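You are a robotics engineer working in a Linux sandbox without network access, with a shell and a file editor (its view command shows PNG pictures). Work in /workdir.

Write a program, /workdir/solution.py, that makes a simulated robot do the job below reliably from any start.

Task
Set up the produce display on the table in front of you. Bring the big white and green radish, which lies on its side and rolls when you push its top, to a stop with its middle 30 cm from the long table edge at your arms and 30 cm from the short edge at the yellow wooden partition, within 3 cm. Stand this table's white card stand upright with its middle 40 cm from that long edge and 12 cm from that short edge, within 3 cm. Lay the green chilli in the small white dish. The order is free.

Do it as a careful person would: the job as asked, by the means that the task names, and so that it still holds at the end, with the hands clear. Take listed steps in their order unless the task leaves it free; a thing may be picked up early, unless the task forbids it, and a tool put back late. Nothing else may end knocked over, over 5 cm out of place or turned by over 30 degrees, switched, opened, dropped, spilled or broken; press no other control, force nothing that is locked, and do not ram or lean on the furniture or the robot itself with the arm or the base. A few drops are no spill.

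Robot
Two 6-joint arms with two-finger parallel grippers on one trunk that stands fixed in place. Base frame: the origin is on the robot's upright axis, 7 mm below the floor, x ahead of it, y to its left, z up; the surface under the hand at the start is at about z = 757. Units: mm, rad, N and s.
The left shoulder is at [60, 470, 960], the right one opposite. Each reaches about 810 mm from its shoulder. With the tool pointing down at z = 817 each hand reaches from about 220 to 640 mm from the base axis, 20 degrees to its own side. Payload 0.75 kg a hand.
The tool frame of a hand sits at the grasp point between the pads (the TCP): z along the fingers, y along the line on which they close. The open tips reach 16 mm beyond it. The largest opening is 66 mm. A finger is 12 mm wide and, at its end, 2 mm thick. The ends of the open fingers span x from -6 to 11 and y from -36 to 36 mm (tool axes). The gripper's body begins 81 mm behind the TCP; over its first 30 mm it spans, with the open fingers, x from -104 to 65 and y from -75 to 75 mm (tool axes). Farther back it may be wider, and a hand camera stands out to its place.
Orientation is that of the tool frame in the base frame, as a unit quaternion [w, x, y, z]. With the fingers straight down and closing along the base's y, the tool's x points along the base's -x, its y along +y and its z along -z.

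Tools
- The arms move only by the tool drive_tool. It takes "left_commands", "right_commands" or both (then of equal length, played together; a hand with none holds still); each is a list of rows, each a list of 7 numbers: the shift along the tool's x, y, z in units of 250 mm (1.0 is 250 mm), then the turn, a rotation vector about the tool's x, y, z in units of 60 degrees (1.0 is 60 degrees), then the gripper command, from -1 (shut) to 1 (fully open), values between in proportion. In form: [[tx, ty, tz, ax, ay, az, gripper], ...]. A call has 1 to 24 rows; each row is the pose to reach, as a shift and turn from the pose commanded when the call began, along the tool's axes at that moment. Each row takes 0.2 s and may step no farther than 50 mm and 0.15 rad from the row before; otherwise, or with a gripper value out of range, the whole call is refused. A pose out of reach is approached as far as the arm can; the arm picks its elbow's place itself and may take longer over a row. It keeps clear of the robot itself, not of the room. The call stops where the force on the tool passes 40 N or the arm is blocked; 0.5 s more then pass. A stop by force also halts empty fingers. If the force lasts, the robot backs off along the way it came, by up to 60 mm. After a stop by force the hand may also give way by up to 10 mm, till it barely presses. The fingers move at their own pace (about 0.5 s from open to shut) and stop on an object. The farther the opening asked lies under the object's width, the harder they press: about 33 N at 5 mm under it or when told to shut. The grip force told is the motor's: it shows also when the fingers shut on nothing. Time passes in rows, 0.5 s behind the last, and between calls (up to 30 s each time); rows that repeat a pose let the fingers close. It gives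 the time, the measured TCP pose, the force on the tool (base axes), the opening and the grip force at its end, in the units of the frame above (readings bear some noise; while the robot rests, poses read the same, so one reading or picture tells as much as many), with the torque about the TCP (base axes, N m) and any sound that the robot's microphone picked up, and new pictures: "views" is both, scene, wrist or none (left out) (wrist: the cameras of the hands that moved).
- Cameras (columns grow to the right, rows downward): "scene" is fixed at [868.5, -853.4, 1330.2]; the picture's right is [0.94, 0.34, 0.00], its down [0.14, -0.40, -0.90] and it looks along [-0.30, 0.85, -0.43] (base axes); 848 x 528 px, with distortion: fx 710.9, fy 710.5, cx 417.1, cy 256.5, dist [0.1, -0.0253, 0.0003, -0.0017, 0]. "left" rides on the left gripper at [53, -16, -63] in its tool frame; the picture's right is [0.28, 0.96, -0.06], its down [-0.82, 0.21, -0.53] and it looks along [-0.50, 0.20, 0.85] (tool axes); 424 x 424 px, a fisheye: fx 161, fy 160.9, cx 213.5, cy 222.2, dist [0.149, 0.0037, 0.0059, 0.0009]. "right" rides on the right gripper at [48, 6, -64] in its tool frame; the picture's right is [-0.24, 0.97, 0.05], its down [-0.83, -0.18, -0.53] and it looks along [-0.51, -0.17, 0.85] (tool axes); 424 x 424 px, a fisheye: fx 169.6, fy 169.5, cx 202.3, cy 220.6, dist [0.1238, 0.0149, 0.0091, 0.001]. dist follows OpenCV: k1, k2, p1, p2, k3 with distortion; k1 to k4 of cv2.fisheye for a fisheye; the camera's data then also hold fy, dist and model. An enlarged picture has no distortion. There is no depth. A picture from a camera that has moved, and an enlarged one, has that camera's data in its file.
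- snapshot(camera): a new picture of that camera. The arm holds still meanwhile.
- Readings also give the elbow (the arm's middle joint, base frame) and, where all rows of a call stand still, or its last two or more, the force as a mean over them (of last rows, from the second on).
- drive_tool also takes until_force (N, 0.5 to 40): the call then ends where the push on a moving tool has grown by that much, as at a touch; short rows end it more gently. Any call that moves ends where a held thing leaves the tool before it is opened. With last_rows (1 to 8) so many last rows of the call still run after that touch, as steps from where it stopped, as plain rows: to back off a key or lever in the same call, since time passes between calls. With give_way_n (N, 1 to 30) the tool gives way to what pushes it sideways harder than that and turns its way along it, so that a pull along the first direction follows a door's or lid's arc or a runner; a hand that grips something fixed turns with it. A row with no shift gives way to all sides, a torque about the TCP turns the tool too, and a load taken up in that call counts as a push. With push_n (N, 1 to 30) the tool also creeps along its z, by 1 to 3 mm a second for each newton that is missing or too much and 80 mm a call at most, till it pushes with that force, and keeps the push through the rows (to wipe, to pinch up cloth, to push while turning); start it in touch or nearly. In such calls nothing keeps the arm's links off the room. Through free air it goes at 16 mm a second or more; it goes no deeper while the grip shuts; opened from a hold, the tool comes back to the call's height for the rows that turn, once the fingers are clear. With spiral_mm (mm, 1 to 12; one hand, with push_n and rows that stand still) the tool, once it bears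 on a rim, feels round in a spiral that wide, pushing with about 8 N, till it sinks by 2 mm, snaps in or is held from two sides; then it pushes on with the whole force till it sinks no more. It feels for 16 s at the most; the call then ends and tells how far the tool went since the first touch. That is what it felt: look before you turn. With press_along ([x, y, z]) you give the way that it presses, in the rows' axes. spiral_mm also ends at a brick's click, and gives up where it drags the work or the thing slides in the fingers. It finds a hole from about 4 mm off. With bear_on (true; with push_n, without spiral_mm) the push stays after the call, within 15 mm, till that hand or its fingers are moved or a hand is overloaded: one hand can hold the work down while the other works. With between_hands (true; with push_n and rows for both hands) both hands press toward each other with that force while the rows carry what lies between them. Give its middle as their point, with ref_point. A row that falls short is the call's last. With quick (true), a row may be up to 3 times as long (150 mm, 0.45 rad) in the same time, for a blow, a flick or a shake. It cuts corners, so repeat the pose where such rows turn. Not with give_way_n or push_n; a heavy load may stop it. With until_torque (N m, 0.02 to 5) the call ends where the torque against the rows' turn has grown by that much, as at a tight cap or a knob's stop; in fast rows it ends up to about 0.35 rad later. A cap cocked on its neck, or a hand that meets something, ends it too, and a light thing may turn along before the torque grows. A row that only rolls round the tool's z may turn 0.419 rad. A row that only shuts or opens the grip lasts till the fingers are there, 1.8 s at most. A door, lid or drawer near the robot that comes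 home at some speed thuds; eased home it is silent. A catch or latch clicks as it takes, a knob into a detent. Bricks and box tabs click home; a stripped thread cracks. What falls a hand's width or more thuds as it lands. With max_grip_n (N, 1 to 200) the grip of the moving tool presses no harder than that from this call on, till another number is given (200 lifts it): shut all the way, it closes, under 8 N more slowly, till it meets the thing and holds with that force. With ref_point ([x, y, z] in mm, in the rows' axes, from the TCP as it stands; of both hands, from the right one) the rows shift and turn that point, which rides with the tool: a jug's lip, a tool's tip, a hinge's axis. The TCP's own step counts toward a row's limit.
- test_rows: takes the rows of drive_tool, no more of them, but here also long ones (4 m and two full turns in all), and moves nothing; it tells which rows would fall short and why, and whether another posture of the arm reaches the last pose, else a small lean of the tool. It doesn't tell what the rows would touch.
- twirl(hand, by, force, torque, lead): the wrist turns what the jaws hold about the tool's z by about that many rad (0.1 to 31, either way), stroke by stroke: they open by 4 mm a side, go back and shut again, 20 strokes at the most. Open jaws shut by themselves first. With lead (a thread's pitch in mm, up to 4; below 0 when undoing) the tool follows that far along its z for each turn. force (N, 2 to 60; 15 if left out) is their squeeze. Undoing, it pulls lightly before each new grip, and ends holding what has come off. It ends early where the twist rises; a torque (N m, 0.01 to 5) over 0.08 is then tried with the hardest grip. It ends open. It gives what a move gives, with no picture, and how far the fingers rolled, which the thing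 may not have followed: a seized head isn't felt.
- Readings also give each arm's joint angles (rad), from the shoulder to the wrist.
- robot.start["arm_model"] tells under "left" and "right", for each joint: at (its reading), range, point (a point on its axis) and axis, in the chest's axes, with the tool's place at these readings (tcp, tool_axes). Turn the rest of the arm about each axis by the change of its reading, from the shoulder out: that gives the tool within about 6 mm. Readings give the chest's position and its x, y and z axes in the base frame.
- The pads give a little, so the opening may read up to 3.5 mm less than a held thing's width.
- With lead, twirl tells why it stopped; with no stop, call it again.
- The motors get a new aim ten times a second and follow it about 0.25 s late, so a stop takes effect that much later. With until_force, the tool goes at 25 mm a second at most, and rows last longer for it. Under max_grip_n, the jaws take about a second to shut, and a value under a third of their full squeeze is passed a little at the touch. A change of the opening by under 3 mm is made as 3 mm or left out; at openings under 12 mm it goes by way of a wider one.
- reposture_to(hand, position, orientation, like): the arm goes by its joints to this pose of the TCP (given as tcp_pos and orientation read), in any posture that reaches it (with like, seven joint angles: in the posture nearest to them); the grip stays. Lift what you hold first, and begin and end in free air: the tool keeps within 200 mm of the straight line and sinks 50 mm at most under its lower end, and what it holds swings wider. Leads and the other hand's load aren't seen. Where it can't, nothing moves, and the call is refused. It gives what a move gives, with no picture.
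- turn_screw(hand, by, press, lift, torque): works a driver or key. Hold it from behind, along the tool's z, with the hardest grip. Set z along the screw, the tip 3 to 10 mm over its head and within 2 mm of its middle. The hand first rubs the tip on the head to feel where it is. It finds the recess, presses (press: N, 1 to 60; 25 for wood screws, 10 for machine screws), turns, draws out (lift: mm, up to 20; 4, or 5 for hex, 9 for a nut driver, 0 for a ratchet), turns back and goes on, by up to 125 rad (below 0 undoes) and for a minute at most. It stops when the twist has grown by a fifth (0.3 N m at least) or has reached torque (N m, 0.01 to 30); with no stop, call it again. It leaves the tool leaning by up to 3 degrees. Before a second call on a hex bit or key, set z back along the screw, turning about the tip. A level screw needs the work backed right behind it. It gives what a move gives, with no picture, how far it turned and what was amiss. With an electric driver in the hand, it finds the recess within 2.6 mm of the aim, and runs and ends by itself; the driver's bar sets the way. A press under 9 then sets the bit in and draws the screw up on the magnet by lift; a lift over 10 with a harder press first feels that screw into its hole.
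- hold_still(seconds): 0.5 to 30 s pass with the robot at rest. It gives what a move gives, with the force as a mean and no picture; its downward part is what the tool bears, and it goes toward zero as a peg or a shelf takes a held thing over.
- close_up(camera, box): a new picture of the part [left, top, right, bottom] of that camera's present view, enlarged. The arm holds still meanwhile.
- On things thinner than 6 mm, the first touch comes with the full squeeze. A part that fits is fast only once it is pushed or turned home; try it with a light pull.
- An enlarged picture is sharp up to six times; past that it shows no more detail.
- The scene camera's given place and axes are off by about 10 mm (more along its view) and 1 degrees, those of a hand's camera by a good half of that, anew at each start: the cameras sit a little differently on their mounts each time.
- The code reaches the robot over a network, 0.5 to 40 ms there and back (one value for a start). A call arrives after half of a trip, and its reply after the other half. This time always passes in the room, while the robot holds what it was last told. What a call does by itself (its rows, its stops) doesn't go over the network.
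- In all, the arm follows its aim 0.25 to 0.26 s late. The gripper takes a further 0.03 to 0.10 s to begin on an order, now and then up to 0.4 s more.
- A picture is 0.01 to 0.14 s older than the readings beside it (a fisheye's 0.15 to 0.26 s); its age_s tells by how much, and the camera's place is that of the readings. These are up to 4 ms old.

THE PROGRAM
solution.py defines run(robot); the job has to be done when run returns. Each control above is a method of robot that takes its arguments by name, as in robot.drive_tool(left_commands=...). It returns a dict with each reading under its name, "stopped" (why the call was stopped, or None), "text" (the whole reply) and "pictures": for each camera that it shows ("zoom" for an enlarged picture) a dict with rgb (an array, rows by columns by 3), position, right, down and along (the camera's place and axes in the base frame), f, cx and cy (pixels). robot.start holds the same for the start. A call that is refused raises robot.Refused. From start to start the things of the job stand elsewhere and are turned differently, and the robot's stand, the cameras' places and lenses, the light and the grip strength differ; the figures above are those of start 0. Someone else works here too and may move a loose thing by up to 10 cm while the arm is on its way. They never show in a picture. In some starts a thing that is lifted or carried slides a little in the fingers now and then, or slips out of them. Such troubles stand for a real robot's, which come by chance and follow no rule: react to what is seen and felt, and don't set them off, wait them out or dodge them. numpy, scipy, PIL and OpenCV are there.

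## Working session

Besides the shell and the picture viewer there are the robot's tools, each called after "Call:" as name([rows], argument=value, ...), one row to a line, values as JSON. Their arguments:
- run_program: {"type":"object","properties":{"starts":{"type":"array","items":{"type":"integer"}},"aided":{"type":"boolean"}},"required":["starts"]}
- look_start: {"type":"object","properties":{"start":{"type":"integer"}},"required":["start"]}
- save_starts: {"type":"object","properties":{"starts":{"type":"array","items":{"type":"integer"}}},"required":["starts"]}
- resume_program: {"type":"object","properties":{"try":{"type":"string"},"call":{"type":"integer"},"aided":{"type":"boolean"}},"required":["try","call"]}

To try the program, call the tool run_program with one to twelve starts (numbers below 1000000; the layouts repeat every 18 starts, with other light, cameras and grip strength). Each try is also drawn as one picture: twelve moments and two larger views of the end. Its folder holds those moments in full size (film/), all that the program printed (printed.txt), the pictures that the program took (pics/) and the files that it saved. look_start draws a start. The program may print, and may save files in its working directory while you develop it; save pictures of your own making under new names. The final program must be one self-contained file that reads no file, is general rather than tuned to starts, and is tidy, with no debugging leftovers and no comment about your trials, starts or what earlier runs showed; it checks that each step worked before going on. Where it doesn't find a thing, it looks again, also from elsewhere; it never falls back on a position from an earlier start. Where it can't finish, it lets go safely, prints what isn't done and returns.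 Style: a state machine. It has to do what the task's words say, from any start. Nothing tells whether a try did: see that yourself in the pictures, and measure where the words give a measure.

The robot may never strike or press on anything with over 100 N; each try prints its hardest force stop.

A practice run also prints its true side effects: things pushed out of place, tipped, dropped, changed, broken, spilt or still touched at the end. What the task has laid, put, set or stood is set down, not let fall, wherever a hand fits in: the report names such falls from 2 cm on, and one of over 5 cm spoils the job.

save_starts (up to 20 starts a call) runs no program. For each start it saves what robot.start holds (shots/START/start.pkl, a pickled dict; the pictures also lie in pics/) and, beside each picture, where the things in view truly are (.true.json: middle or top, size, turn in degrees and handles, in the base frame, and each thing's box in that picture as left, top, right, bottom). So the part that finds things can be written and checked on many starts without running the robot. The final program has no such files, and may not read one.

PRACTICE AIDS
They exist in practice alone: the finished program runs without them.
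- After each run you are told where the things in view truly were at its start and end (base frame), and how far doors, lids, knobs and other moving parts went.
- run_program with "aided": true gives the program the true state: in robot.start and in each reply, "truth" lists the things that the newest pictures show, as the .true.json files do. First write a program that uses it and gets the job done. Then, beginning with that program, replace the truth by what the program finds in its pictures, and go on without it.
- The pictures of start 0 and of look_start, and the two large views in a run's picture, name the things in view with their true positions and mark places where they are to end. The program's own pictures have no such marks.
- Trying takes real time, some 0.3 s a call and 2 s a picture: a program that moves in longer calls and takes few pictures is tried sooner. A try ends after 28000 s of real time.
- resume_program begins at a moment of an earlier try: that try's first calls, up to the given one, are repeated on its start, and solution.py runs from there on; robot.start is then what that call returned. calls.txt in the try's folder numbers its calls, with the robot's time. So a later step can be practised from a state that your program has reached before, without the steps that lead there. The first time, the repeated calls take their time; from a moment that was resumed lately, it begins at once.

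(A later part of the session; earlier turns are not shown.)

Call:
run_program(starts=[18,21,22,23,25,26,27,34], aided=true)

```text
start 18: the program crashed; ended at 69 s after 28 calls; force stops 0; side effects: none; picture: runs/013_start18/film.png
truly, at the start (base frame, mm): radish middle [486.0, 0.0, 797.0], turned 0.0 degrees; table two inner end top [653.0, 70.0, 757.0], turned -180.0 degrees; card stand middle [701.0, 283.0, 849.0], turned 6.0 degrees; green chilli middle [334.0, -313.0, 763.0], turned -4.0 degrees; side dish middle [360.0, 193.0, 770.0], turned 143.0 degrees
truly, at the end (base frame, mm): radish middle [486.0, 0.0, 797.0], turned 0.0 degrees; table two inner end top [653.0, 70.0, 757.0], turned -180.0 degrees; card stand middle [701.0, 283.0, 849.0], turned 6.0 degrees; green chilli middle [334.0, -313.0, 763.0], turned -4.0 degrees; side dish middle [360.0, 193.0, 770.0], turned 143.0 degrees
Setback in straddle_radish: the radish isn't where it was
Traceback (most recent call last):
  File "solution.py", line 1363, in run
    try: _run(spy)
         ~~~~^^^^^
  File "solution.py", line 1301, in run
    Job(robot).run()
    ~~~~~~~~~~~~~~^^
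  File "solution.py", line 1035, in run
    state = state()
  File "solution.py", line 1333, in g
    try: return o(self, *a, **k)
                ~^^^^^^^^^^^^^^^
  File "solution.py", line 1278, in let_go
    if arm.holds(self.plan.name):
       ~~~~~~~~~^^^^^^^^^^^^^^^^
  File "solution.py", line 870, in holds
    least, most = HELD_WIDTH[name]
                  ~~~~~~~~~~^^^^^^
KeyError: 'radish'

start 21: the program ran to its end; ended at 417 s after 229 calls; force stops 0; side effects: none; picture: runs/013_start21/film.png
truly, at the start (base frame, mm): radish middle [421.0, -346.0, 801.0], turned -42.0 degrees; table two inner end top [577.0, -481.0, 758.0], turned 138.0 degrees; card stand middle [681.0, -413.0, 848.0], turned -36.0 degrees; green chilli middle [323.0, -584.0, 764.0], turned 80.0 degrees; side dish middle [481.0, -221.0, 772.0], turned -112.0 degrees
truly, at the end (base frame, mm): radish middle [486.0, -439.0, 801.0], turned -42.0 degrees; table two inner end top [577.0, -481.0, 758.0], turned 138.0 degrees; card stand middle [689.0, -374.0, 848.0], turned -37.0 degrees; green chilli middle [482.0, -229.0, 783.0], turned 101.0 degrees; side dish middle [479.0, -219.0, 772.0], turned -105.0 degrees
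Setback in take_card: the card isn't where it was
Setback in carry_chilli: the chilli slipped out
Done: the radish is 5 mm from its place.
Done: the card is 6 mm from its place.
Done: the chilli is 16 mm from its place.

start 22: the program ran to its end; ended at 319 s after 188 calls; force stops 0; side effects: none; picture: runs/013_start22/film.png
truly, at the start (base frame, mm): radish middle [430.0, 4.0, 797.0], turned 1.0 degrees; table two inner end top [637.0, 64.0, 756.0], turned -179.0 degrees; card stand middle [643.0, 256.0, 849.0], turned 7.0 degrees; green chilli middle [310.0, -161.0, 763.0], turned 122.0 degrees; side dish middle [378.0, 214.0, 770.0], turned 63.0 degrees
truly, at the end (base frame, mm): radish middle [541.0, 31.0, 797.0], turned 1.0 degrees; table two inner end top [637.0, 64.0, 756.0], turned -179.0 degrees; card stand middle [645.0, 210.0, 849.0], turned 6.0 degrees; green chilli middle [388.0, 208.0, 782.0], turned 140.0 degrees; side dish middle [378.0, 214.0, 770.0], turned 63.0 degrees
Setback in carry_chilli: the chilli slipped out
Done: the radish is 5 mm from its place.
Done: the card is 5 mm from its place.
Done: the chilli is 16 mm from its place.

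start 23: the program ran to its end; ended at 343 s after 198 calls; force stops 0; side effects: none; picture: runs/013_start23/film.png
truly, at the start (base frame, mm): radish middle [492.0, -41.0, 799.0], turned -5.0 degrees; table two inner end top [641.0, 32.0, 754.0], turned 175.0 degrees; card stand middle [689.0, 251.0, 847.0], turned 1.0 degrees; green chilli middle [332.0, -141.0, 761.0], turned 54.0 degrees; side dish middle [332.0, 82.0, 769.0], turned 106.0 degrees; grill cover middle [600.0, -431.0, 764.0], turned 175.0 degrees
truly, at the end (base frame, mm): radish middle [541.0, 9.0, 799.0], turned -6.0 degrees; table two inner end top [641.0, 32.0, 754.0], turned 175.0 degrees; card stand middle [669.0, 178.0, 847.0], turned 1.0 degrees; green chilli middle [382.0, 141.0, 781.0], turned 43.0 degrees; side dish middle [394.0, 150.0, 769.0], turned 106.0 degrees
Setback in take_card: the card isn't where it was
Setback in carry_chilli: the chilli slipped out
Done: the radish is 5 mm from its place.
Done: the card is 9 mm from its place.
Done: the chilli is 18 mm from its place.

start 25: the program ran to its end; ended at 504 s after 293 calls; force stops 0; side effects: none; picture: runs/013_start25/film.png
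truly, at the start (base frame, mm): radish middle [392.0, -77.0, 799.0], turned 10.0 degrees; table two inner end top [562.0, 87.0, 753.0], turned -176.0 degrees; card stand middle [669.0, 272.0, 846.0], turned 23.0 degrees; green chilli middle [329.0, -183.0, 759.0], turned 41.0 degrees; side dish middle [315.0, 227.0, 767.0], turned -56.0 degrees
truly, at the end (base frame, mm): radish middle [473.0, 51.0, 799.0], turned 12.0 degrees; table two inner end top [562.0, 87.0, 753.0], turned -176.0 degrees; card stand middle [562.0, 235.0, 846.0], turned 21.0 degrees; green chilli middle [323.0, 223.0, 779.0], turned -4.0 degrees; side dish middle [309.0, 225.0, 767.0], turned -57.0 degrees; laminated card middle [452.0, 653.0, 754.0], turned -1.0 degrees
Setback in take_card: the card isn't where it was
Setback in take_chilli: the chilli isn't where it was
Setback in carry_chilli: the chilli slipped out
Done: the radish is 2 mm from its place.
Done: the card is 2 mm from its place.
Done: the chilli is 10 mm from its place.

start 26: the program crashed; ended at 74 s after 31 calls; force stops 0; side effects: none; picture: runs/013_start26/film.png
truly, at the start (base frame, mm): radish middle [469.0, -60.0, 794.0], turned 13.0 degrees; table two inner end top [659.0, 120.0, 753.0], turned 179.0 degrees; card stand middle [730.0, 257.0, 839.0], turned 5.0 degrees; green chilli middle [409.0, -220.0, 759.0], turned -132.0 degrees; side dish middle [334.0, 225.0, 766.0], turned 110.0 degrees
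truly, at the end (base frame, mm): radish middle [469.0, -60.0, 794.0], turned 13.0 degrees; table two inner end top [659.0, 120.0, 753.0], turned 179.0 degrees; card stand middle [730.0, 257.0, 839.0], turned 5.0 degrees; green chilli middle [409.0, -220.0, 759.0], turned -132.0 degrees; side dish middle [334.0, 225.0, 766.0], turned 110.0 degrees; grill cover middle [652.0, -345.0, 762.0], turned 179.0 degrees
Setback in straddle_radish: the radish isn't where it was
Traceback (most recent call last):
  File "solution.py", line 1363, in run
    try: _run(spy)
         ~~~~^^^^^
  File "solution.py", line 1301, in run
    Job(robot).run()
    ~~~~~~~~~~~~~~^^
  File "solution.py", line 1035, in run
    state = state()
  File "solution.py", line 1333, in g
    try: return o(self, *a, **k)
                ~^^^^^^^^^^^^^^^
  File "solution.py", line 1278, in let_go
    if arm.holds(self.plan.name):
       ~~~~~~~~~^^^^^^^^^^^^^^^^
  File "solution.py", line 870, in holds
    least, most = HELD_WIDTH[name]
                  ~~~~~~~~~~^^^^^^
KeyError: 'radish'

start 27: the program crashed; ended at 72 s after 30 calls; force stops 0; side effects: none; picture: runs/013_start27/film.png
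truly, at the start (base frame, mm): radish middle [413.0, -21.0, 797.0], turned 14.0 degrees; table two inner end top [676.0, 139.0, 750.0], turned -175.0 degrees; card stand middle [628.0, 353.0, 839.0], turned 15.0 degrees; green chilli middle [402.0, -247.0, 756.0], turned 19.0 degrees; side dish middle [333.0, 205.0, 764.0], turned -62.0 degrees
truly, at the end (base frame, mm): radish middle [413.0, -21.0, 797.0], turned 14.0 degrees; table two inner end top [676.0, 139.0, 750.0], turned -175.0 degrees; card stand middle [628.0, 353.0, 839.0], turned 15.0 degrees; green chilli middle [402.0, -247.0, 756.0], turned 19.0 degrees; side dish middle [333.0, 205.0, 764.0], turned -62.0 degrees
Setback in straddle_radish: the radish isn't where it was
Traceback (most recent call last):
  File "solution.py", line 1363, in run
    try: _run(spy)
         ~~~~^^^^^
  File "solution.py", line 1301, in run
    Job(robot).run()
    ~~~~~~~~~~~~~~^^
  File "solution.py", line 1035, in run
    state = state()
  File "solution.py", line 1333, in g
    try: return o(self, *a, **k)
                ~^^^^^^^^^^^^^^^
  File "solution.py", line 1278, in let_go
    if arm.holds(self.plan.name):
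       ~~~~~~~~~^^^^^^^^^^^^^^^^
  File "solution.py", line 870, in holds
    least, most = HELD_WIDTH[name]
                  ~~~~~~~~~~^^^^^^
KeyError: 'radish'

start 34: the program crashed; ended at 72 s after 29 calls; force stops 0; side effects: none; picture: runs/013_start34/film.png
truly, at the start (base frame, mm): radish middle [383.0, -11.0, 789.0], turned 2.0 degrees; table two inner end top [640.0, 94.0, 746.0], turned 178.0 degrees; card stand middle [759.0, 297.0, 836.0], turned 17.0 degrees; green chilli middle [325.0, -255.0, 753.0], turned -87.0 degrees; side dish middle [346.0, 137.0, 760.0], turned -36.0 degrees
truly, at the end (base frame, mm): radish middle [383.0, -11.0, 789.0], turned 2.0 degrees; table two inner end top [640.0, 94.0, 746.0], turned 178.0 degrees; card stand middle [759.0, 297.0, 836.0], turned 17.0 degrees; green chilli middle [325.0, -255.0, 753.0], turned -87.0 degrees; side dish middle [346.0, 137.0, 760.0], turned -36.0 degrees
Setback in straddle_radish: the radish isn't where it was
Traceback (most recent call last):
  File "solution.py", line 1363, in run
    try: _run(spy)
         ~~~~^^^^^
  File "solution.py", line 1301, in run
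    Job(robot).run()
    ~~~~~~~~~~~~~~^^
  File "solution.py", line 1035, in run
    state = state()
  File "solution.py", line 1333, in g
    try: return o(self, *a, **k)
                ~^^^^^^^^^^^^^^^
  File "solution.py", line 1278, in let_go
    if arm.holds(self.plan.name):
       ~~~~~~~~~^^^^^^^^^^^^^^^^
  File "solution.py", line 870, in holds
    least, most = HELD_WIDTH[name]
                  ~~~~~~~~~~^^^^^^
KeyError: 'radish'
```

```bash
cd /workdir && wc -l src/*.py && cat src/a_base.py src/d_arm.py
```

```text
  185 src/a_base.py
  238 src/b_view.py
  229 src/c_find.py
  238 src/d_arm.py
  105 src/e_plan.py
  306 src/f_job.py
 1301 total
"""Set up the produce display: radish and card stand to their marks, chilli into the dish.

Places are given in the table frame, in mm: the origin is the table's corner between the long edge
at the arms and the short edge at the partition, x runs away from the arms, y toward the partition
and z up. The hand cameras find that frame, and the errors of the arms, from the table's outline.

A tool pose is [x, y, z, yaw, lean_x, lean_y] of the point between the fingertips; lean is the
angle by which the fingers point away from straight down. A sighting is [x, y, yaw, scale].
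"""
import collections
import contextlib
import copy
import itertools

import cv2
import numpy as np
from scipy.ndimage import gaussian_filter1d, map_coordinates
from scipy.spatial import cKDTree
from scipy.spatial.transform import Rotation

DEG = np.pi / 180
UP = np.array([0.0, 0.0, 1.0])

GOALS = {"radish": np.array([300.0, -300.0]), "card": np.array([400.0, -120.0])}
AIMED_MISS = {"radish": 12.0, "card": 12.0, "chilli": 26.0}
ALLOWED_MISS = 30.0
MAX_ATTEMPTS = {"radish": 7, "card": 7, "chilli": 12}
MAX_SEARCHES, MAX_SETBACKS = 2, 25

TABLE_HEIGHT = 752.0
TABLE_WIDTH, TABLE_LENGTH, EDGE_RADIUS = 787.0, 1280.0, 12.0
GRILL_MIDDLE, GRILL_RADIUS = np.array([393.0, -732.0]), 186.5
PARTITION_X, PARTITION_Y, PARTITION_TOP, SCREEN_Y, SCREEN_TOP = 295.0, 55.0, 155.0, 72.0, 280.0

RADISH_RADIUS = 42.0
RADISH_PROFILE = np.array([[-91, 6], [-53, 33], [3, 42], [55, 40], [84, 22]], float)
CARD_WIDTH, CARD_THICKNESS, CARD_HEIGHT, CARD_FOOT = 101.0, 5.5, 181.0, 54.0
DISH_RADIUS, DISH_HEIGHT = 51.0, 28.0
CHILLI_LENGTH, CHILLI_RADIUS, CHILLI_IN_DISH = 89.0, 6.3, 26.0

FINGERS_DOWN = np.diag([-1.0, 1.0, -1.0])
FINGERTIP = np.array([0.0, 0.0, 16.0])
OPEN, AJAR = 66.0, 44.0
GRIP_FORCE = {"card": 15, "chilli": 6}
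HELD_WIDTH = {"card": (1.5, 11), "chilli": (7, 21)}
TRAVEL_HEIGHT, CARRY_HEIGHT, EDGE_MARGIN = 250.0, 42.0, 65.0
# In the base frame: where the left hand waits, and a place that both hands reach.
PARKING, MIDWAY = np.array([280, 500]), np.array([320, 0])


class Setback(Exception):
    """A step did not work; the job looks again before it goes on."""


# ---------------------------------------------------------------- geometry

def rot(vector):
    """Rotation matrix of a rotation vector."""
    return cv2.Rodrigues(np.asarray(vector, float))[0]


def rotvec(matrix):
    return Rotation.from_matrix(matrix).as_rotvec()


def norm(vectors):
    return np.linalg.norm(vectors, axis=-1)


def heading(yaw):
    return np.array([np.cos(yaw), np.sin(yaw)])


def bearing(vector):
    return np.arctan2(vector[1], vector[0])


def wrap(angle):
    return (angle + np.pi) % (2 * np.pi) - np.pi


def tool_pose(xy, z, yaw, pitch=0.0, roll=0.0):
    """Pose with the fingers leaning ahead by pitch and to their left by roll."""
    return np.r_[xy, z, yaw, pitch * heading(yaw) + roll * heading(yaw + np.pi / 2)]


def attitude(pose):
    return rot([pose[5], -pose[4], 0]) @ rot(pose[3] * UP) @ FINGERS_DOWN


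def at_height(pose, z):
    return np.r_[pose[:2], z, pose[3:]]


def drawn_back(pose, distance):
    return np.r_[pose[:3] - distance * attitude(pose)[:, 2], pose[3:]]


def carried(pose, old, new):
    """The pose that keeps its place on a thing as that goes from one sighting to another."""
    turn = new[2] - old[2]
    flat = rot(turn * UP)[:2, :2]
    return np.r_[new[:2] + flat @ (pose[:2] - old[:2]), pose[2], pose[3] + turn, flat @ pose[4:]]


def between(first, last, step):
    """Poses on the straight way from first (left out) to last, at most step apart."""
    change = last - first
    count = int(np.ceil(max(norm(change[:3]) / step, norm(change[3:]) * 250 / step, 1)))
    return [first + change * k / count for k in range(1, count + 1)]


def grid(xs, ys, z):
    return np.stack(np.meshgrid(xs, ys, [z], indexing="ij"), -1)[:, :, 0].astype(float)


def placed(points, sighting):
    """A thing's own points in the table frame."""
    return sighting[3] * points @ rot(sighting[2] * UP).T + np.r_[sighting[:2], 0]


def box_points(xs, ys, zs):
    return np.array(list(itertools.product(xs, ys, zs)), float)


def ring_points(radius, z, count=40):
    angles = np.linspace(0, 2 * np.pi, count, endpoint=False)
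    return np.c_[radius * heading(angles).T, np.full(count, z)]


def radish_points(stations):
    rings = [ring_points(np.interp(x, *RADISH_PROFILE.T), x, 24) for x in stations]
    return np.vstack(rings)[:, ::-1] + RADISH_RADIUS * UP


def sides(size, count=2):
    return np.linspace(-size / 2, size / 2, count)


# Convex parts, whose outlines are fitted to the pictures.
PARTS = {
    "radish": [radish_points(RADISH_PROFILE[:, 0])],
    "dish": [ring_points(DISH_RADIUS, DISH_HEIGHT)],
    "card": [box_points(sides(CARD_WIDTH), sides(CARD_THICKNESS), (4, CARD_HEIGHT)),
             box_points(sides(CARD_WIDTH), sides(CARD_FOOT), (0, 4))],
}
# Points on the surfaces, for keeping clear.
SURFACES = {
    "radish": radish_points(np.linspace(-91, 91, 14)),
    "dish": ring_points(DISH_RADIUS, DISH_HEIGHT),
    "card": np.vstack([box_points(sides(CARD_WIDTH, 6), [0], np.linspace(0, CARD_HEIGHT, 10)),
                       box_points(sides(CARD_WIDTH, 6), sides(CARD_FOOT), [4])]),
    "chilli": box_points(sides(CHILLI_LENGTH, 7), [0], [CHILLI_RADIUS]),
}
PARTITION = np.vstack([
    box_points(np.arange(PARTITION_X, 800, 20), [PARTITION_Y], np.linspace(0, PARTITION_TOP, 8)),
    box_points(np.arange(PARTITION_X, 800, 20), [SCREEN_Y], np.linspace(PARTITION_TOP, SCREEN_TOP, 7)),
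])
# Fingers, camera and body of a hand, in its tool frame.
HAND = np.vstack([box_points([0], sides(50, 3), [16]), box_points(sides(30), sides(90), [-30]),
                  box_points((45, 70), sides(50, 3), [-55]),
                  box_points(np.linspace(-104, 65, 6), sides(150, 5), [-81])])


def hand_points(pose):
    return (HAND - FINGERTIP) @ attitude(pose).T + pose[:3]


def robust_step(jacobian, residual, spread, information, offset):
    """Gauss-Newton step with a Cauchy loss and a Gaussian prior; gives step and new information."""
    step = np.zeros(len(offset))
    for _ in range(5):
        weighted = jacobian.T / (spread ** 2 + (residual + jacobian @ step) ** 2)
        total = information + weighted @ jacobian
        step = -np.linalg.solve(total, information @ offset + weighted @ residual)
    return step, total


def slopes(function, values, steps):
    """Value and Jacobian of a function, by differences."""
    base = function(values)
    columns = [(function(values + change) - base) / step for change, step in zip(np.diag(steps), steps)]
    return base, np.array(columns).T


# ---------------------------------------------------------------- the arms

class Arm:
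    """One arm: its kinematics, and moves that make up for the slack of its soft joints."""

    def __init__(self, robot, side):
        self.robot, self.side = robot, side
        model = robot.start["arm_model"][side]
        chest, chest_axes = np.array(robot.start["chest position"]), np.array(robot.start["chest axes"])
        self.used = norm(np.array(model["axis"])) > 0.5
        self.home, self.limits = np.array(model["at"])[self.used], np.array(model["range"])[self.used]
        self.pivots = chest + np.array(model["point"])[self.used] @ chest_axes
        self.hinges = np.array(model["axis"])[self.used] @ chest_axes
        self.tcp = chest + np.array(model["tcp"]) @ chest_axes
        self.tool_axes = rot(rotvec((np.array(model["tool_axes"]) @ chest_axes).T))
        self.calibration = Calibration()
        self._note(robot.start)
        self.commanded, self.opening = self.joints, OPEN
        self.lag_rising, self.lag_falling = np.zeros(6), np.zeros(6)
        tcp, axes, _ = self.forward(self.joints)
        camera = robot.start["pictures"][side]
        self.mount = (axes.T @ (camera["position"] - tcp),
                      axes.T @ np.array([camera["right"], camera["down"], camera["along"]]).T)

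    def forward(self, joints):
        """TCP, tool axes and Jacobian in the base frame."""
        turn, shift, pivots, hinges = np.eye(3), np.zeros(3), [], []
        for pivot, hinge, angle in zip(self.pivots, self.hinges, joints - self.home):
            pivots.append(turn @ pivot + shift)
            hinges.append(turn @ hinge)
            turn = turn @ rot(hinge * angle)
            shift = pivots[-1] - turn @ pivot
        tcp = turn @ self.tcp + shift
        return tcp, turn @ self.tool_axes, np.c_[np.cross(hinges, tcp - pivots), hinges].T

    def _inverse(self, tcp, axes, joints):
        """Joint angles near the given ones for this TCP and these axes, or None."""
        weights = np.r_[1, 1, 1, 200, 200, 200]
        for _ in range(25):
            now, now_axes, jacobian = self.forward(joints)
            miss = np.r_[tcp - now, rotvec(axes @ now_axes.T)] * weights
            if norm(miss) < 0.05:
                return joints
            jacobian = jacobian * weights[:, None]
            step = np.linalg.solve(jacobian.T @ jacobian + np.eye(6), jacobian.T @ miss)
            joints = joints + step / max(1, abs(step).max() / 0.6)
        return None

    def _note(self, reply):
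        w, x, y, z = reply[self.side + "_orientation"]
        coarse = np.array(reply[self.side + "_joint angles"])[self.used]
        fine = self._inverse(reply[self.side + "_tcp_pos"], Rotation.from_quat([x, y, z, w]).as_matrix(), coarse)
        self.joints = coarse if fine is None else fine
        self.width, self.lift_force = reply[self.side + "_grip_width"], reply[self.side + "_ft_force"][2]

    def shoulder(self):
        origin, turn = self.calibration.frame()
        return (self.pivots[1] - origin) @ turn

    def outward(self, xy):
        """The bearing from the shoulder to a place."""
        turn = self.calibration.yaw()
        return wrap(bearing(xy[:2] - self.shoulder()[:2]) + turn) - turn

    def unwound(self, pose):
        """The pose with its yaw counted the way that the wrist can turn."""
        outward = self.outward(pose)
        return np.r_[pose[:3], outward + wrap(pose[3] - outward), pose[4:]]

    def pose(self, joints=None):
        """The tool's true pose at these joint readings (the present ones if left out)."""
        origin, turn = self.calibration.frame()
        tcp, axes, _ = self.forward((self.joints if joints is None else joints) + self.calibration.offsets(self))
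        axes = turn.T @ axes
        lean = axes[:2, 2] / np.sinc(np.arccos(min(1, -axes[2, 2])) / np.pi)
        yaw = bearing(-(rot([-lean[1], lean[0], 0]) @ axes)[:, 0])
        return self.unwound(np.r_[(tcp - origin) @ turn + axes @ FINGERTIP, yaw, lean])

    def _in_base(self, pose):
        origin, turn = self.calibration.frame()
        axes = turn @ attitude(pose)
        return origin + turn @ pose[:3] - axes @ FINGERTIP, axes

    def _readings_for(self, pose, near):
        offsets = self.calibration.offsets(self)
        joints = self._inverse(*self._in_base(pose), near + offsets)
        if joints is None:
            raise Setback(f"the {self.side} arm can't reach")
        return joints - offsets

    def reaches(self, pose, spare=22.0):
        """Whether the arm gets there without being stretched or at the end of a joint."""
        tcp, axes = self._in_base(pose)
        shoulder, elbow, wrist = self.pivots[[1, 2, 4]]
        span = tcp - axes[:, 2] * norm(self.tcp - wrist) - shoulder
        if not 200 < norm(span) < norm(elbow - shoulder) + norm(wrist - elbow) - spare:
            return False
        swing = wrap(bearing(span) - bearing(wrist - shoulder))
        twist = wrap(pose[3] - self.outward(pose)) - wrap(bearing(-self.tool_axes[:, 0]) - bearing(wrist - shoulder))
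        near = self.home + np.r_[swing * np.sign(self.hinges[0, 2]), 0, 0, 0, 0, twist * np.sign(self.hinges[5, 2])]
        joints = self._inverse(tcp, axes, near)
        return (joints is not None and joints[4] > 0.2
                and np.all((joints > self.limits[:, 0] + 0.15) & (joints < self.limits[:, 1] - 0.15)))

    def _send(self, path, **options):
        """Drive through these commanded joint angles, in rows and calls of the allowed length."""
        rows, last = [], self.commanded
        for joints in path:
            (start, start_axes, _), (end, end_axes, _) = self.forward(last), self.forward(joints)
            count = int(max(norm(end - start) / 45, norm(rotvec(start_axes.T @ end_axes)) / 0.135)) + 1
            rows += list(np.linspace(last, joints, count + 1)[1:])
            last = joints
        for first in range(0, len(rows), 20):
            start, start_axes, _ = self.forward(self.commanded)
            commands = []
            for joints in rows[first:first + 20]:
                tcp, axes, _ = self.forward(joints)
                commands.append(np.r_[(tcp - start) @ start_axes / 250, rotvec(start_axes.T @ axes) / (60 * DEG),
                                      2 * self.opening / OPEN - 1].tolist())
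            reply = self.robot.drive_tool(**{self.side + "_commands": commands}, **options)
            self.commanded = joints
            self._note(reply)
            if reply["stopped"] or "out of reach" in reply["text"]:
                self.commanded = self.joints
                raise Setback(reply["stopped"] or f"the {self.side} arm fell short")
        return reply

    def _follow(self, poses):
        """Pass through free air, each joint commanded ahead by the lag that it last showed that way."""
        path, last = [], self.joints
        lag = np.clip(self.joints - self.commanded, self.lag_rising, self.lag_falling)
        for pose in poses:
            joints = self._readings_for(pose, last)
            change = joints - last
            lag = np.where(change > 0.1 * DEG, self.lag_rising, np.where(change < -0.1 * DEG, self.lag_falling, lag))
            path.append(joints - lag)
            before, last = last, joints
        self._send(path + path[-1:])
        lag, change = self.joints - self.commanded, self.joints - before
        went = np.sign(change) * (abs(change) > 0.15 * DEG) * (change * (last - before) > 0)
        self.lag_rising = np.where(went > 0, lag, np.minimum(lag, self.lag_rising)).clip(-1.5 * DEG, 1.5 * DEG)
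        self.lag_falling = np.where(went < 0, lag, np.maximum(lag, self.lag_falling)).clip(self.lag_rising, 3.5 * DEG)

    def move(self, pose, step=30.0, within=None):
        """Go straight to a pose, at step mm a row; with within, correct till the tips are that near."""
        pose = self.unwound(pose)
        self._follow(between(self.pose(), pose, step))
        for _ in range(4 if within else 0):
            if norm(self.pose()[:3] - pose[:3]) < within:
                break
            self._follow([pose])

    def travel(self, pose, within=None):
        """Go to a pose by way of a height that clears everything on the table."""
        here = self.pose()
        if here[2] < TRAVEL_HEIGHT - 20:
            self.move(self.reachable(at_height(here, TRAVEL_HEIGHT)))
        if pose[2] < TRAVEL_HEIGHT:
            self.move(self.reachable(at_height(pose, TRAVEL_HEIGHT)))
        self.move(pose, within=within)

    def rise(self, height, step=8.0):
        here = self.pose()
        self.move(self.reachable(at_height(here, here[2] + height)), step)

    def reachable(self, pose):
        """The pose, drawn toward the shoulder as far as it takes."""
        inward = np.r_[-heading(self.outward(pose)), 0, 0, 0, 0]
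        for way in range(0, 300, 10):
            if self.reaches(pose + way * inward, spare=12):
                return pose + way * inward
        raise Setback(f"the {self.side} arm can't reach")

    def nudge(self, shift, step=6.0):
        """Shift the command itself, as is needed when the tool bears on something."""
        start = self.pose(self.commanded)
        path = [self._readings_for(pose, self.commanded) for pose in between(start, start + np.r_[shift, 0, 0, 0], step)]
        self._send(path)

    def ease(self):
        """Take the strain out of the joints, so that the hand doesn't spring when it comes free."""
        self._send([self.joints - np.clip(0, self.lag_rising, self.lag_falling)] * 2)

    def touch_down(self, pose, lowest):
        """Go down to a pose and on till the hand bears on something; False if it gets to lowest without."""
        self.move(pose, step=8)
        forces, stalled = [self.lift_force], 0.0
        while self.pose()[2] > lowest:
            before = self.pose()[2]
            self.nudge(-3 * UP)
            sunk = before - self.pose()[2]
            stalled = stalled + 3 - sunk if sunk < 1.8 else 0.0
            if not stalled:
                forces.append(self.lift_force)
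            elif stalled > 9 or self.lift_force > max(np.median(forces), 4) + 5:
                return True
        return False

    def lift_off(self):
        """Raise the tips just off what they bear on."""
        start = self.pose()[2]
        self.ease()
        for _ in range(20):
            if self.pose()[2] > start + 0.7:
                break
            self.nudge(1.5 * UP)

    def grip(self, opening, **options):
        """Order this opening and wait till the fingers rest."""
        self.opening = opening
        for _ in range(5):
            before = self.width
            self._send([self.commanded] * 2, **options)
            if abs(self.width - before) < 0.5 or abs(self.width - opening) < 1.5:
                break

    def holds(self, name):
        least, most = HELD_WIDTH[name]
        return self.opening == 0 and least < self.width < most

    def picture(self):
        return View(self, self._send([self.commanded], views="wrist")["pictures"][self.side])

    def look(self):
        """A picture from here, placed in the table frame."""
        return self.calibration.place(self.picture())

    def vantage(self, target, height, back=0, turn=0.0):
        """A pose from which the hand's camera has the target in the clear part of its picture."""
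        outward = self.outward(np.array(target))
        for way in range(back, 900, 20):
            lean = np.clip(np.arctan2(way, height) - 5 * DEG, 0, 45 * DEG)
            pose = np.r_[target - way * heading(outward), height, outward + turn, lean * heading(outward)]
            if self.reaches(pose, spare=35):
                return pose
        raise Setback(f"the {self.side} arm can't reach")
```

```bash
cd /workdir && cat src/f_job.py
```

```text
# ---------------------------------------------------------------- the job

MIRROR = {"left": np.array([1, 1]), "right": np.array([1, -1])}
# Where the hands look from before the table is known: x, y (mirrored for the right hand) and height.
FIRST_LOOKS = ((300, 200, 350), (330, 330, 400), (380, 150, 400), (250, 420, 330))
# Later looks: hand, the place looked at, height, how far to stay back, and the turn of the wrist.
CALIBRATION_LOOKS = (("left", (110, -140), 230, 0, 70), ("left", (110, -140), 280, 0, -40),
                     ("right", (90, -480), 230, 0, -70), ("right", (120, -350), 280, 0, 40))
USUAL_LOOKS = (("left", (170, -220), 330, 0, 30), ("left", (430, -110), 300, 180, 0),
               ("right", (150, -500), 330, 0, -20), ("right", (430, -110), 300, 260, 0))
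FURTHER_LOOKS = (("left", (110, -140), 280, 0, -40), ("left", (380, -260), 320, 100, 40),
                 ("right", (120, -350), 280, 0, 40), ("right", (220, -700), 300, 0, 20))


class Job:
    """The state machine: each state is a method that returns the next state.

    find_table -> calibrate -> search -> choose, and from there one of
        straddle_radish -> slide_radish
        take_card -> stand_card
        take_chilli -> carry_chilli -> lay_chilli or pass_chilli
    each followed by check -> search -> choose, till nothing is left and choose leads to finish.
    A setback in any state leads to let_go.
    """

    def __init__(self, robot):
        self.troubles = (Setback, robot.Refused)
        self.arms = {side: Arm(robot, side) for side in MIRROR}
        self.arm, self.unparked = None, list(self.arms.values())
        self.calibration, self.calibrated = Calibration(), False
        self.views, self.things, self.plan = [], dict.fromkeys(SURFACES), None
        self.attempts = collections.Counter()
        self.chilli_over_tips = 0.0

    def run(self):
        state = self.find_table
        while state:
            try:
                state = state()
            except self.troubles as trouble:
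                print(f"Setback in {state.__name__}: {trouble}")
                self.attempts["setbacks"] += 1
                state = self.let_go

    # ------------------------------------------------------------ helpers

    def adopt(self, calibration):
        self.calibration = calibration
        for arm in self.arms.values():
            arm.calibration = calibration

    def park(self, arm):
        arm.travel(tool_pose(self.calibration.on_table(PARKING * MIRROR[arm.side]), 340, -self.calibration.yaw()))

    def use(self, arm, opening):
        """Make this the only arm over the table; its fingers go to this opening as it moves."""
        for other in self.unparked:
            if other is not arm:
                self.park(other)
        self.arm, self.unparked, arm.opening = arm, [arm], opening
        return arm

    def pictures(self, looks):
        """Take those of these looks that the arms get to, beginning with the arm in use."""
        views = []
        for side, target, height, back, turn in sorted(looks, key=lambda look: self.arms[look[0]] is not self.arm):
            arm = self.use(self.arms[side], OPEN)
            with contextlib.suppress(Setback):
                arm.travel(arm.vantage(target, height, back, turn * DEG))
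                views.append(arm.picture())
        if not views:
            raise Setback("the hands get nowhere to look from")
        return views

    def miss(self, name):
        """How far a thing was last seen from where it belongs; infinite if that isn't known."""
        thing, goal = self.things[name], GOALS.get(name, self.things["dish"])
        return np.inf if thing is None or goal is None else norm(thing[:2] - goal[:2])

    def all_found(self):
        return all(sighting is not None for sighting in self.things.values())

    def plan_for(self, name):
        arms = list(self.arms.values())
        if name == "chilli":
            return plan_to_dish(self.things, arms, list(chilli_grasps(self.things["chilli"], self.things["dish"])))
        return plan_to_mark(name, self.things, arms)

    def approach(self, opening, distances):
        """Near the planned grasp, and correct it by a look at each distance."""
        name, planned = self.plan.name, self.plan.grasp
        arm, known = self.use(self.plan.arm, opening), self.things[name]
        for go, distance in zip((arm.travel, arm.move), distances):
            go(arm.reachable(drawn_back(self.plan.grasp, distance)))
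            seen = find_again(name, arm.look(), self.things)
            if seen is None or norm(seen[:2] - known[:2]) > 22 or abs(seen[2] - known[2]) > 15 * DEG:
                raise Setback(f"the {name} isn't where it was")
            self.plan = self.plan._replace(grasp=carried(planned, known, seen))
        return arm, self.plan.grasp

    def take_hold(self):
        self.arm.grip(0, max_grip_n=GRIP_FORCE[self.plan.name])
        if not self.arm.holds(self.plan.name):
            raise Setback(f"the fingers didn't get the {self.plan.name}")

    def planned_way(self, z, step):
        first = at_height(self.plan.grasp, z)
        last = carried(first, self.things[self.plan.name], self.plan.end)
        return way_between(self.arm, first, last, self.plan.detour, step)

    def carry(self, poses):
        """Go through these poses slowly, making sure at each that the thing is still held."""
        for pose in poses:
            self.arm.move(pose, step=8)
            if not self.arm.holds(self.plan.name):
                raise Setback(f"the {self.plan.name} slipped out")

    # ------------------------------------------------------------ states: looking and choosing

    def find_table(self):
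        if self.attempts["table"] == len(FIRST_LOOKS):
            return self.finish
        *xy, height = FIRST_LOOKS[self.attempts["table"]]
        self.attempts["table"] += 1
        if self.arm:
            self.park(self.arm)
        self.adopt(Calibration())
        self.views, self.unparked = [], list(self.arms.values())
        for side, arm in self.arms.items():
            arm.travel(tool_pose(xy * MIRROR[side], height, 0))
            self.views.append(arm.picture())
        calibration = locate_table(self.views)
        if calibration is None:
            return self.find_table
        self.adopt(calibration)
        return self.calibrate

    def calibrate(self):
        calibration = Calibration([*self.calibration.frame()[0][:2], self.calibration.yaw()])
        looks = sorted(CALIBRATION_LOOKS + USUAL_LOOKS, key=lambda look: look[0])
        self.views = calibration.absorb(self.views + self.pictures(looks), COARSE_TO_FINE)
        if not calibration.trusted():
            return self.find_table
        self.adopt(calibration)
        self.calibrated = True
        return self.search

    def check(self):
        self.things = dict.fromkeys(SURFACES)
        self.views = self.calibration.absorb(self.pictures(USUAL_LOOKS), FINE)
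        return self.search

    def search(self):
        self.things = find_things(self.views)
        if not self.all_found():
            self.things = find_things(self.views + self.calibration.absorb(self.pictures(FURTHER_LOOKS), FINE))
        if not self.all_found() and self.attempts["searches"] < MAX_SEARCHES:
            self.attempts["searches"] += 1
            return self.check
        return self.choose

    def choose(self):
        """Go on with the first thing that is out of place, unless a later one has a much freer way."""
        first_states = {"radish": self.straddle_radish, "card": self.take_card, "chilli": self.take_chilli}
        plans = []
        for name in first_states:
            if AIMED_MISS[name] < self.miss(name) < np.inf and self.attempts[name] < MAX_ATTEMPTS[name]:
                plans.append(self.plan_for(name))
                if plans[-1] and plans[-1].cost < EASY_COST:
                    break
        self.plan = cheapest(plans)
        if self.plan is None:
            return self.finish
        self.attempts[self.plan.name] += 1
        return first_states[self.plan.name]

    # ------------------------------------------------------------ states: the radish

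    def straddle_radish(self):
        arm, grasp = self.approach(OPEN, (130, 55))
        arm.move(at_height(grasp, grasp[2] + 35), step=15, within=3)
        if not arm.touch_down(at_height(grasp, grasp[2] + 12), grasp[2] - 35):
            raise Setback("the fingers didn't meet the radish")
        arm.nudge(-8 * UP)
        if arm.pose()[2] > grasp[2] + 14:
            raise Setback("the fingers aren't astride the radish")
        return self.slide_radish

    def slide_radish(self):
        arm, height = self.arm, self.arm.pose()[2]
        way = self.planned_way(height, 20)
        for pose in (*way, way[-1]):
            lack = pose[:2] - arm.pose()[:2]
            if norm(lack) > 60 or abs(arm.pose()[2] - height) > 18:
                raise Setback("the radish doesn't follow")
            arm.nudge(np.r_[lack, 0])
        arm.ease()
        arm.rise(45, step=6)
        return self.check

    # ------------------------------------------------------------ states: the card stand

    def take_card(self):
        arm, grasp = self.approach(OPEN, (155, 75))
        arm.move(grasp, step=12, within=3)
        self.take_hold()
        return self.stand_card

    def stand_card(self):
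        arm, start = self.arm, self.arm.pose()
        way = self.planned_way(start[2] + 13, 25)
        self.carry([at_height(start, start[2] + 13), *way])
        arm.touch_down(at_height(way[-1], start[2] + 3), start[2] - 4)
        arm.ease()
        arm.grip(20)
        arm.grip(OPEN)
        arm.move(arm.reachable(drawn_back(arm.pose(), 90)), step=12)
        return self.check

    # ------------------------------------------------------------ states: the chilli

    def take_chilli(self):
        arm, grasp = self.approach(AJAR, (90, 15))
        arm.move(grasp, step=12, within=3)
        if self.miss("chilli") < DISH_RADIUS:
            resting = DISH_HEIGHT
            arm.move(at_height(grasp, resting - 6), step=6)
        else:
            resting = CHILLI_RADIUS
            if not arm.touch_down(at_height(grasp, 16), -20) or arm.pose()[2] > 16:
                raise Setback("the fingers didn't get to the table")
            arm.lift_off()
        self.take_hold()
        self.chilli_over_tips = resting - arm.pose()[2]
        self.carry([at_height(arm.pose(), CARRY_HEIGHT - self.chilli_over_tips)])
        return self.carry_chilli

    def carry_chilli(self):
        self.carry(self.planned_way(CARRY_HEIGHT - self.chilli_over_tips, 45))
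        return self.lay_chilli if np.allclose(self.plan.end[:2], self.things["dish"][:2]) else self.pass_chilli

    def pass_chilli(self):
        arm, lowest = self.arm, CHILLI_RADIUS - self.chilli_over_tips
        arm.touch_down(at_height(arm.pose(), lowest + 8), lowest)
        arm.grip(AJAR)
        arm.rise(55)
        return self.check

    def lay_chilli(self):
        """Sink in stages, aiming a little past the dish's middle so that the near end reaches its bottom."""
        arm = self.arm
        for height in (CARRY_HEIGHT - 5, CHILLI_IN_DISH + 2):
            view, here = arm.look(), arm.pose()
            dish = find_again("dish", view, self.things)
            chilli = held_chilli(view, here, here[2] + self.chilli_over_tips)
            if dish is None or chilli is None:
                raise Setback("the dish or the held chilli doesn't show")
            self.things.update(dish=dish, chilli=chilli)
            if self.miss("chilli") > 25:
                return self.follow_dish
            end = np.r_[dish[:2] + 7 * heading(here[3]), here[3]]
            self.carry([at_height(carried(here, chilli, end), height - self.chilli_over_tips)])
        arm.grip(34)
        arm.rise(45)
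        return self.check

    def follow_dish(self):
        plan = plan_to_dish(self.things, [self.arm], [(0, self.arm.pose())])
        if plan is None or self.attempts["chilli"] >= MAX_ATTEMPTS["chilli"]:
            raise Setback("the hand doesn't get to the dish")
        self.plan = plan
        self.attempts["chilli"] += 1
        return self.carry_chilli

    # ------------------------------------------------------------ states: giving up and ending

    def let_go(self):
        """Set down what is held, open the hand and take it clear."""
        arm = self.arm
        if arm and self.plan and arm.pose()[2] < TRAVEL_HEIGHT - 20:
            with contextlib.suppress(*self.troubles):
                if arm.holds(self.plan.name):
                    arm.touch_down(at_height(arm.pose(), arm.pose()[2] - 6), 0)
                arm.ease()
            with contextlib.suppress(*self.troubles):
                arm.grip(max(arm.opening, AJAR))
                arm.rise(60)
        if self.attempts["setbacks"] > MAX_SETBACKS:
            return self.finish
        return self.check if self.calibrated else self.find_table

    def finish(self):
        for arm in self.unparked:
            with contextlib.suppress(*self.troubles):
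                self.park(arm)
        for name in AIMED_MISS:
            miss = self.miss(name)
            if miss == np.inf:
                print(f"Not done: the {name} or its place wasn't found.")
            else:
                print(f"{'Done' if miss < ALLOWED_MISS else 'Not done'}: the {name} is {miss:.0f} mm from its place.")


def run(robot):
    Job(robot).run()
```

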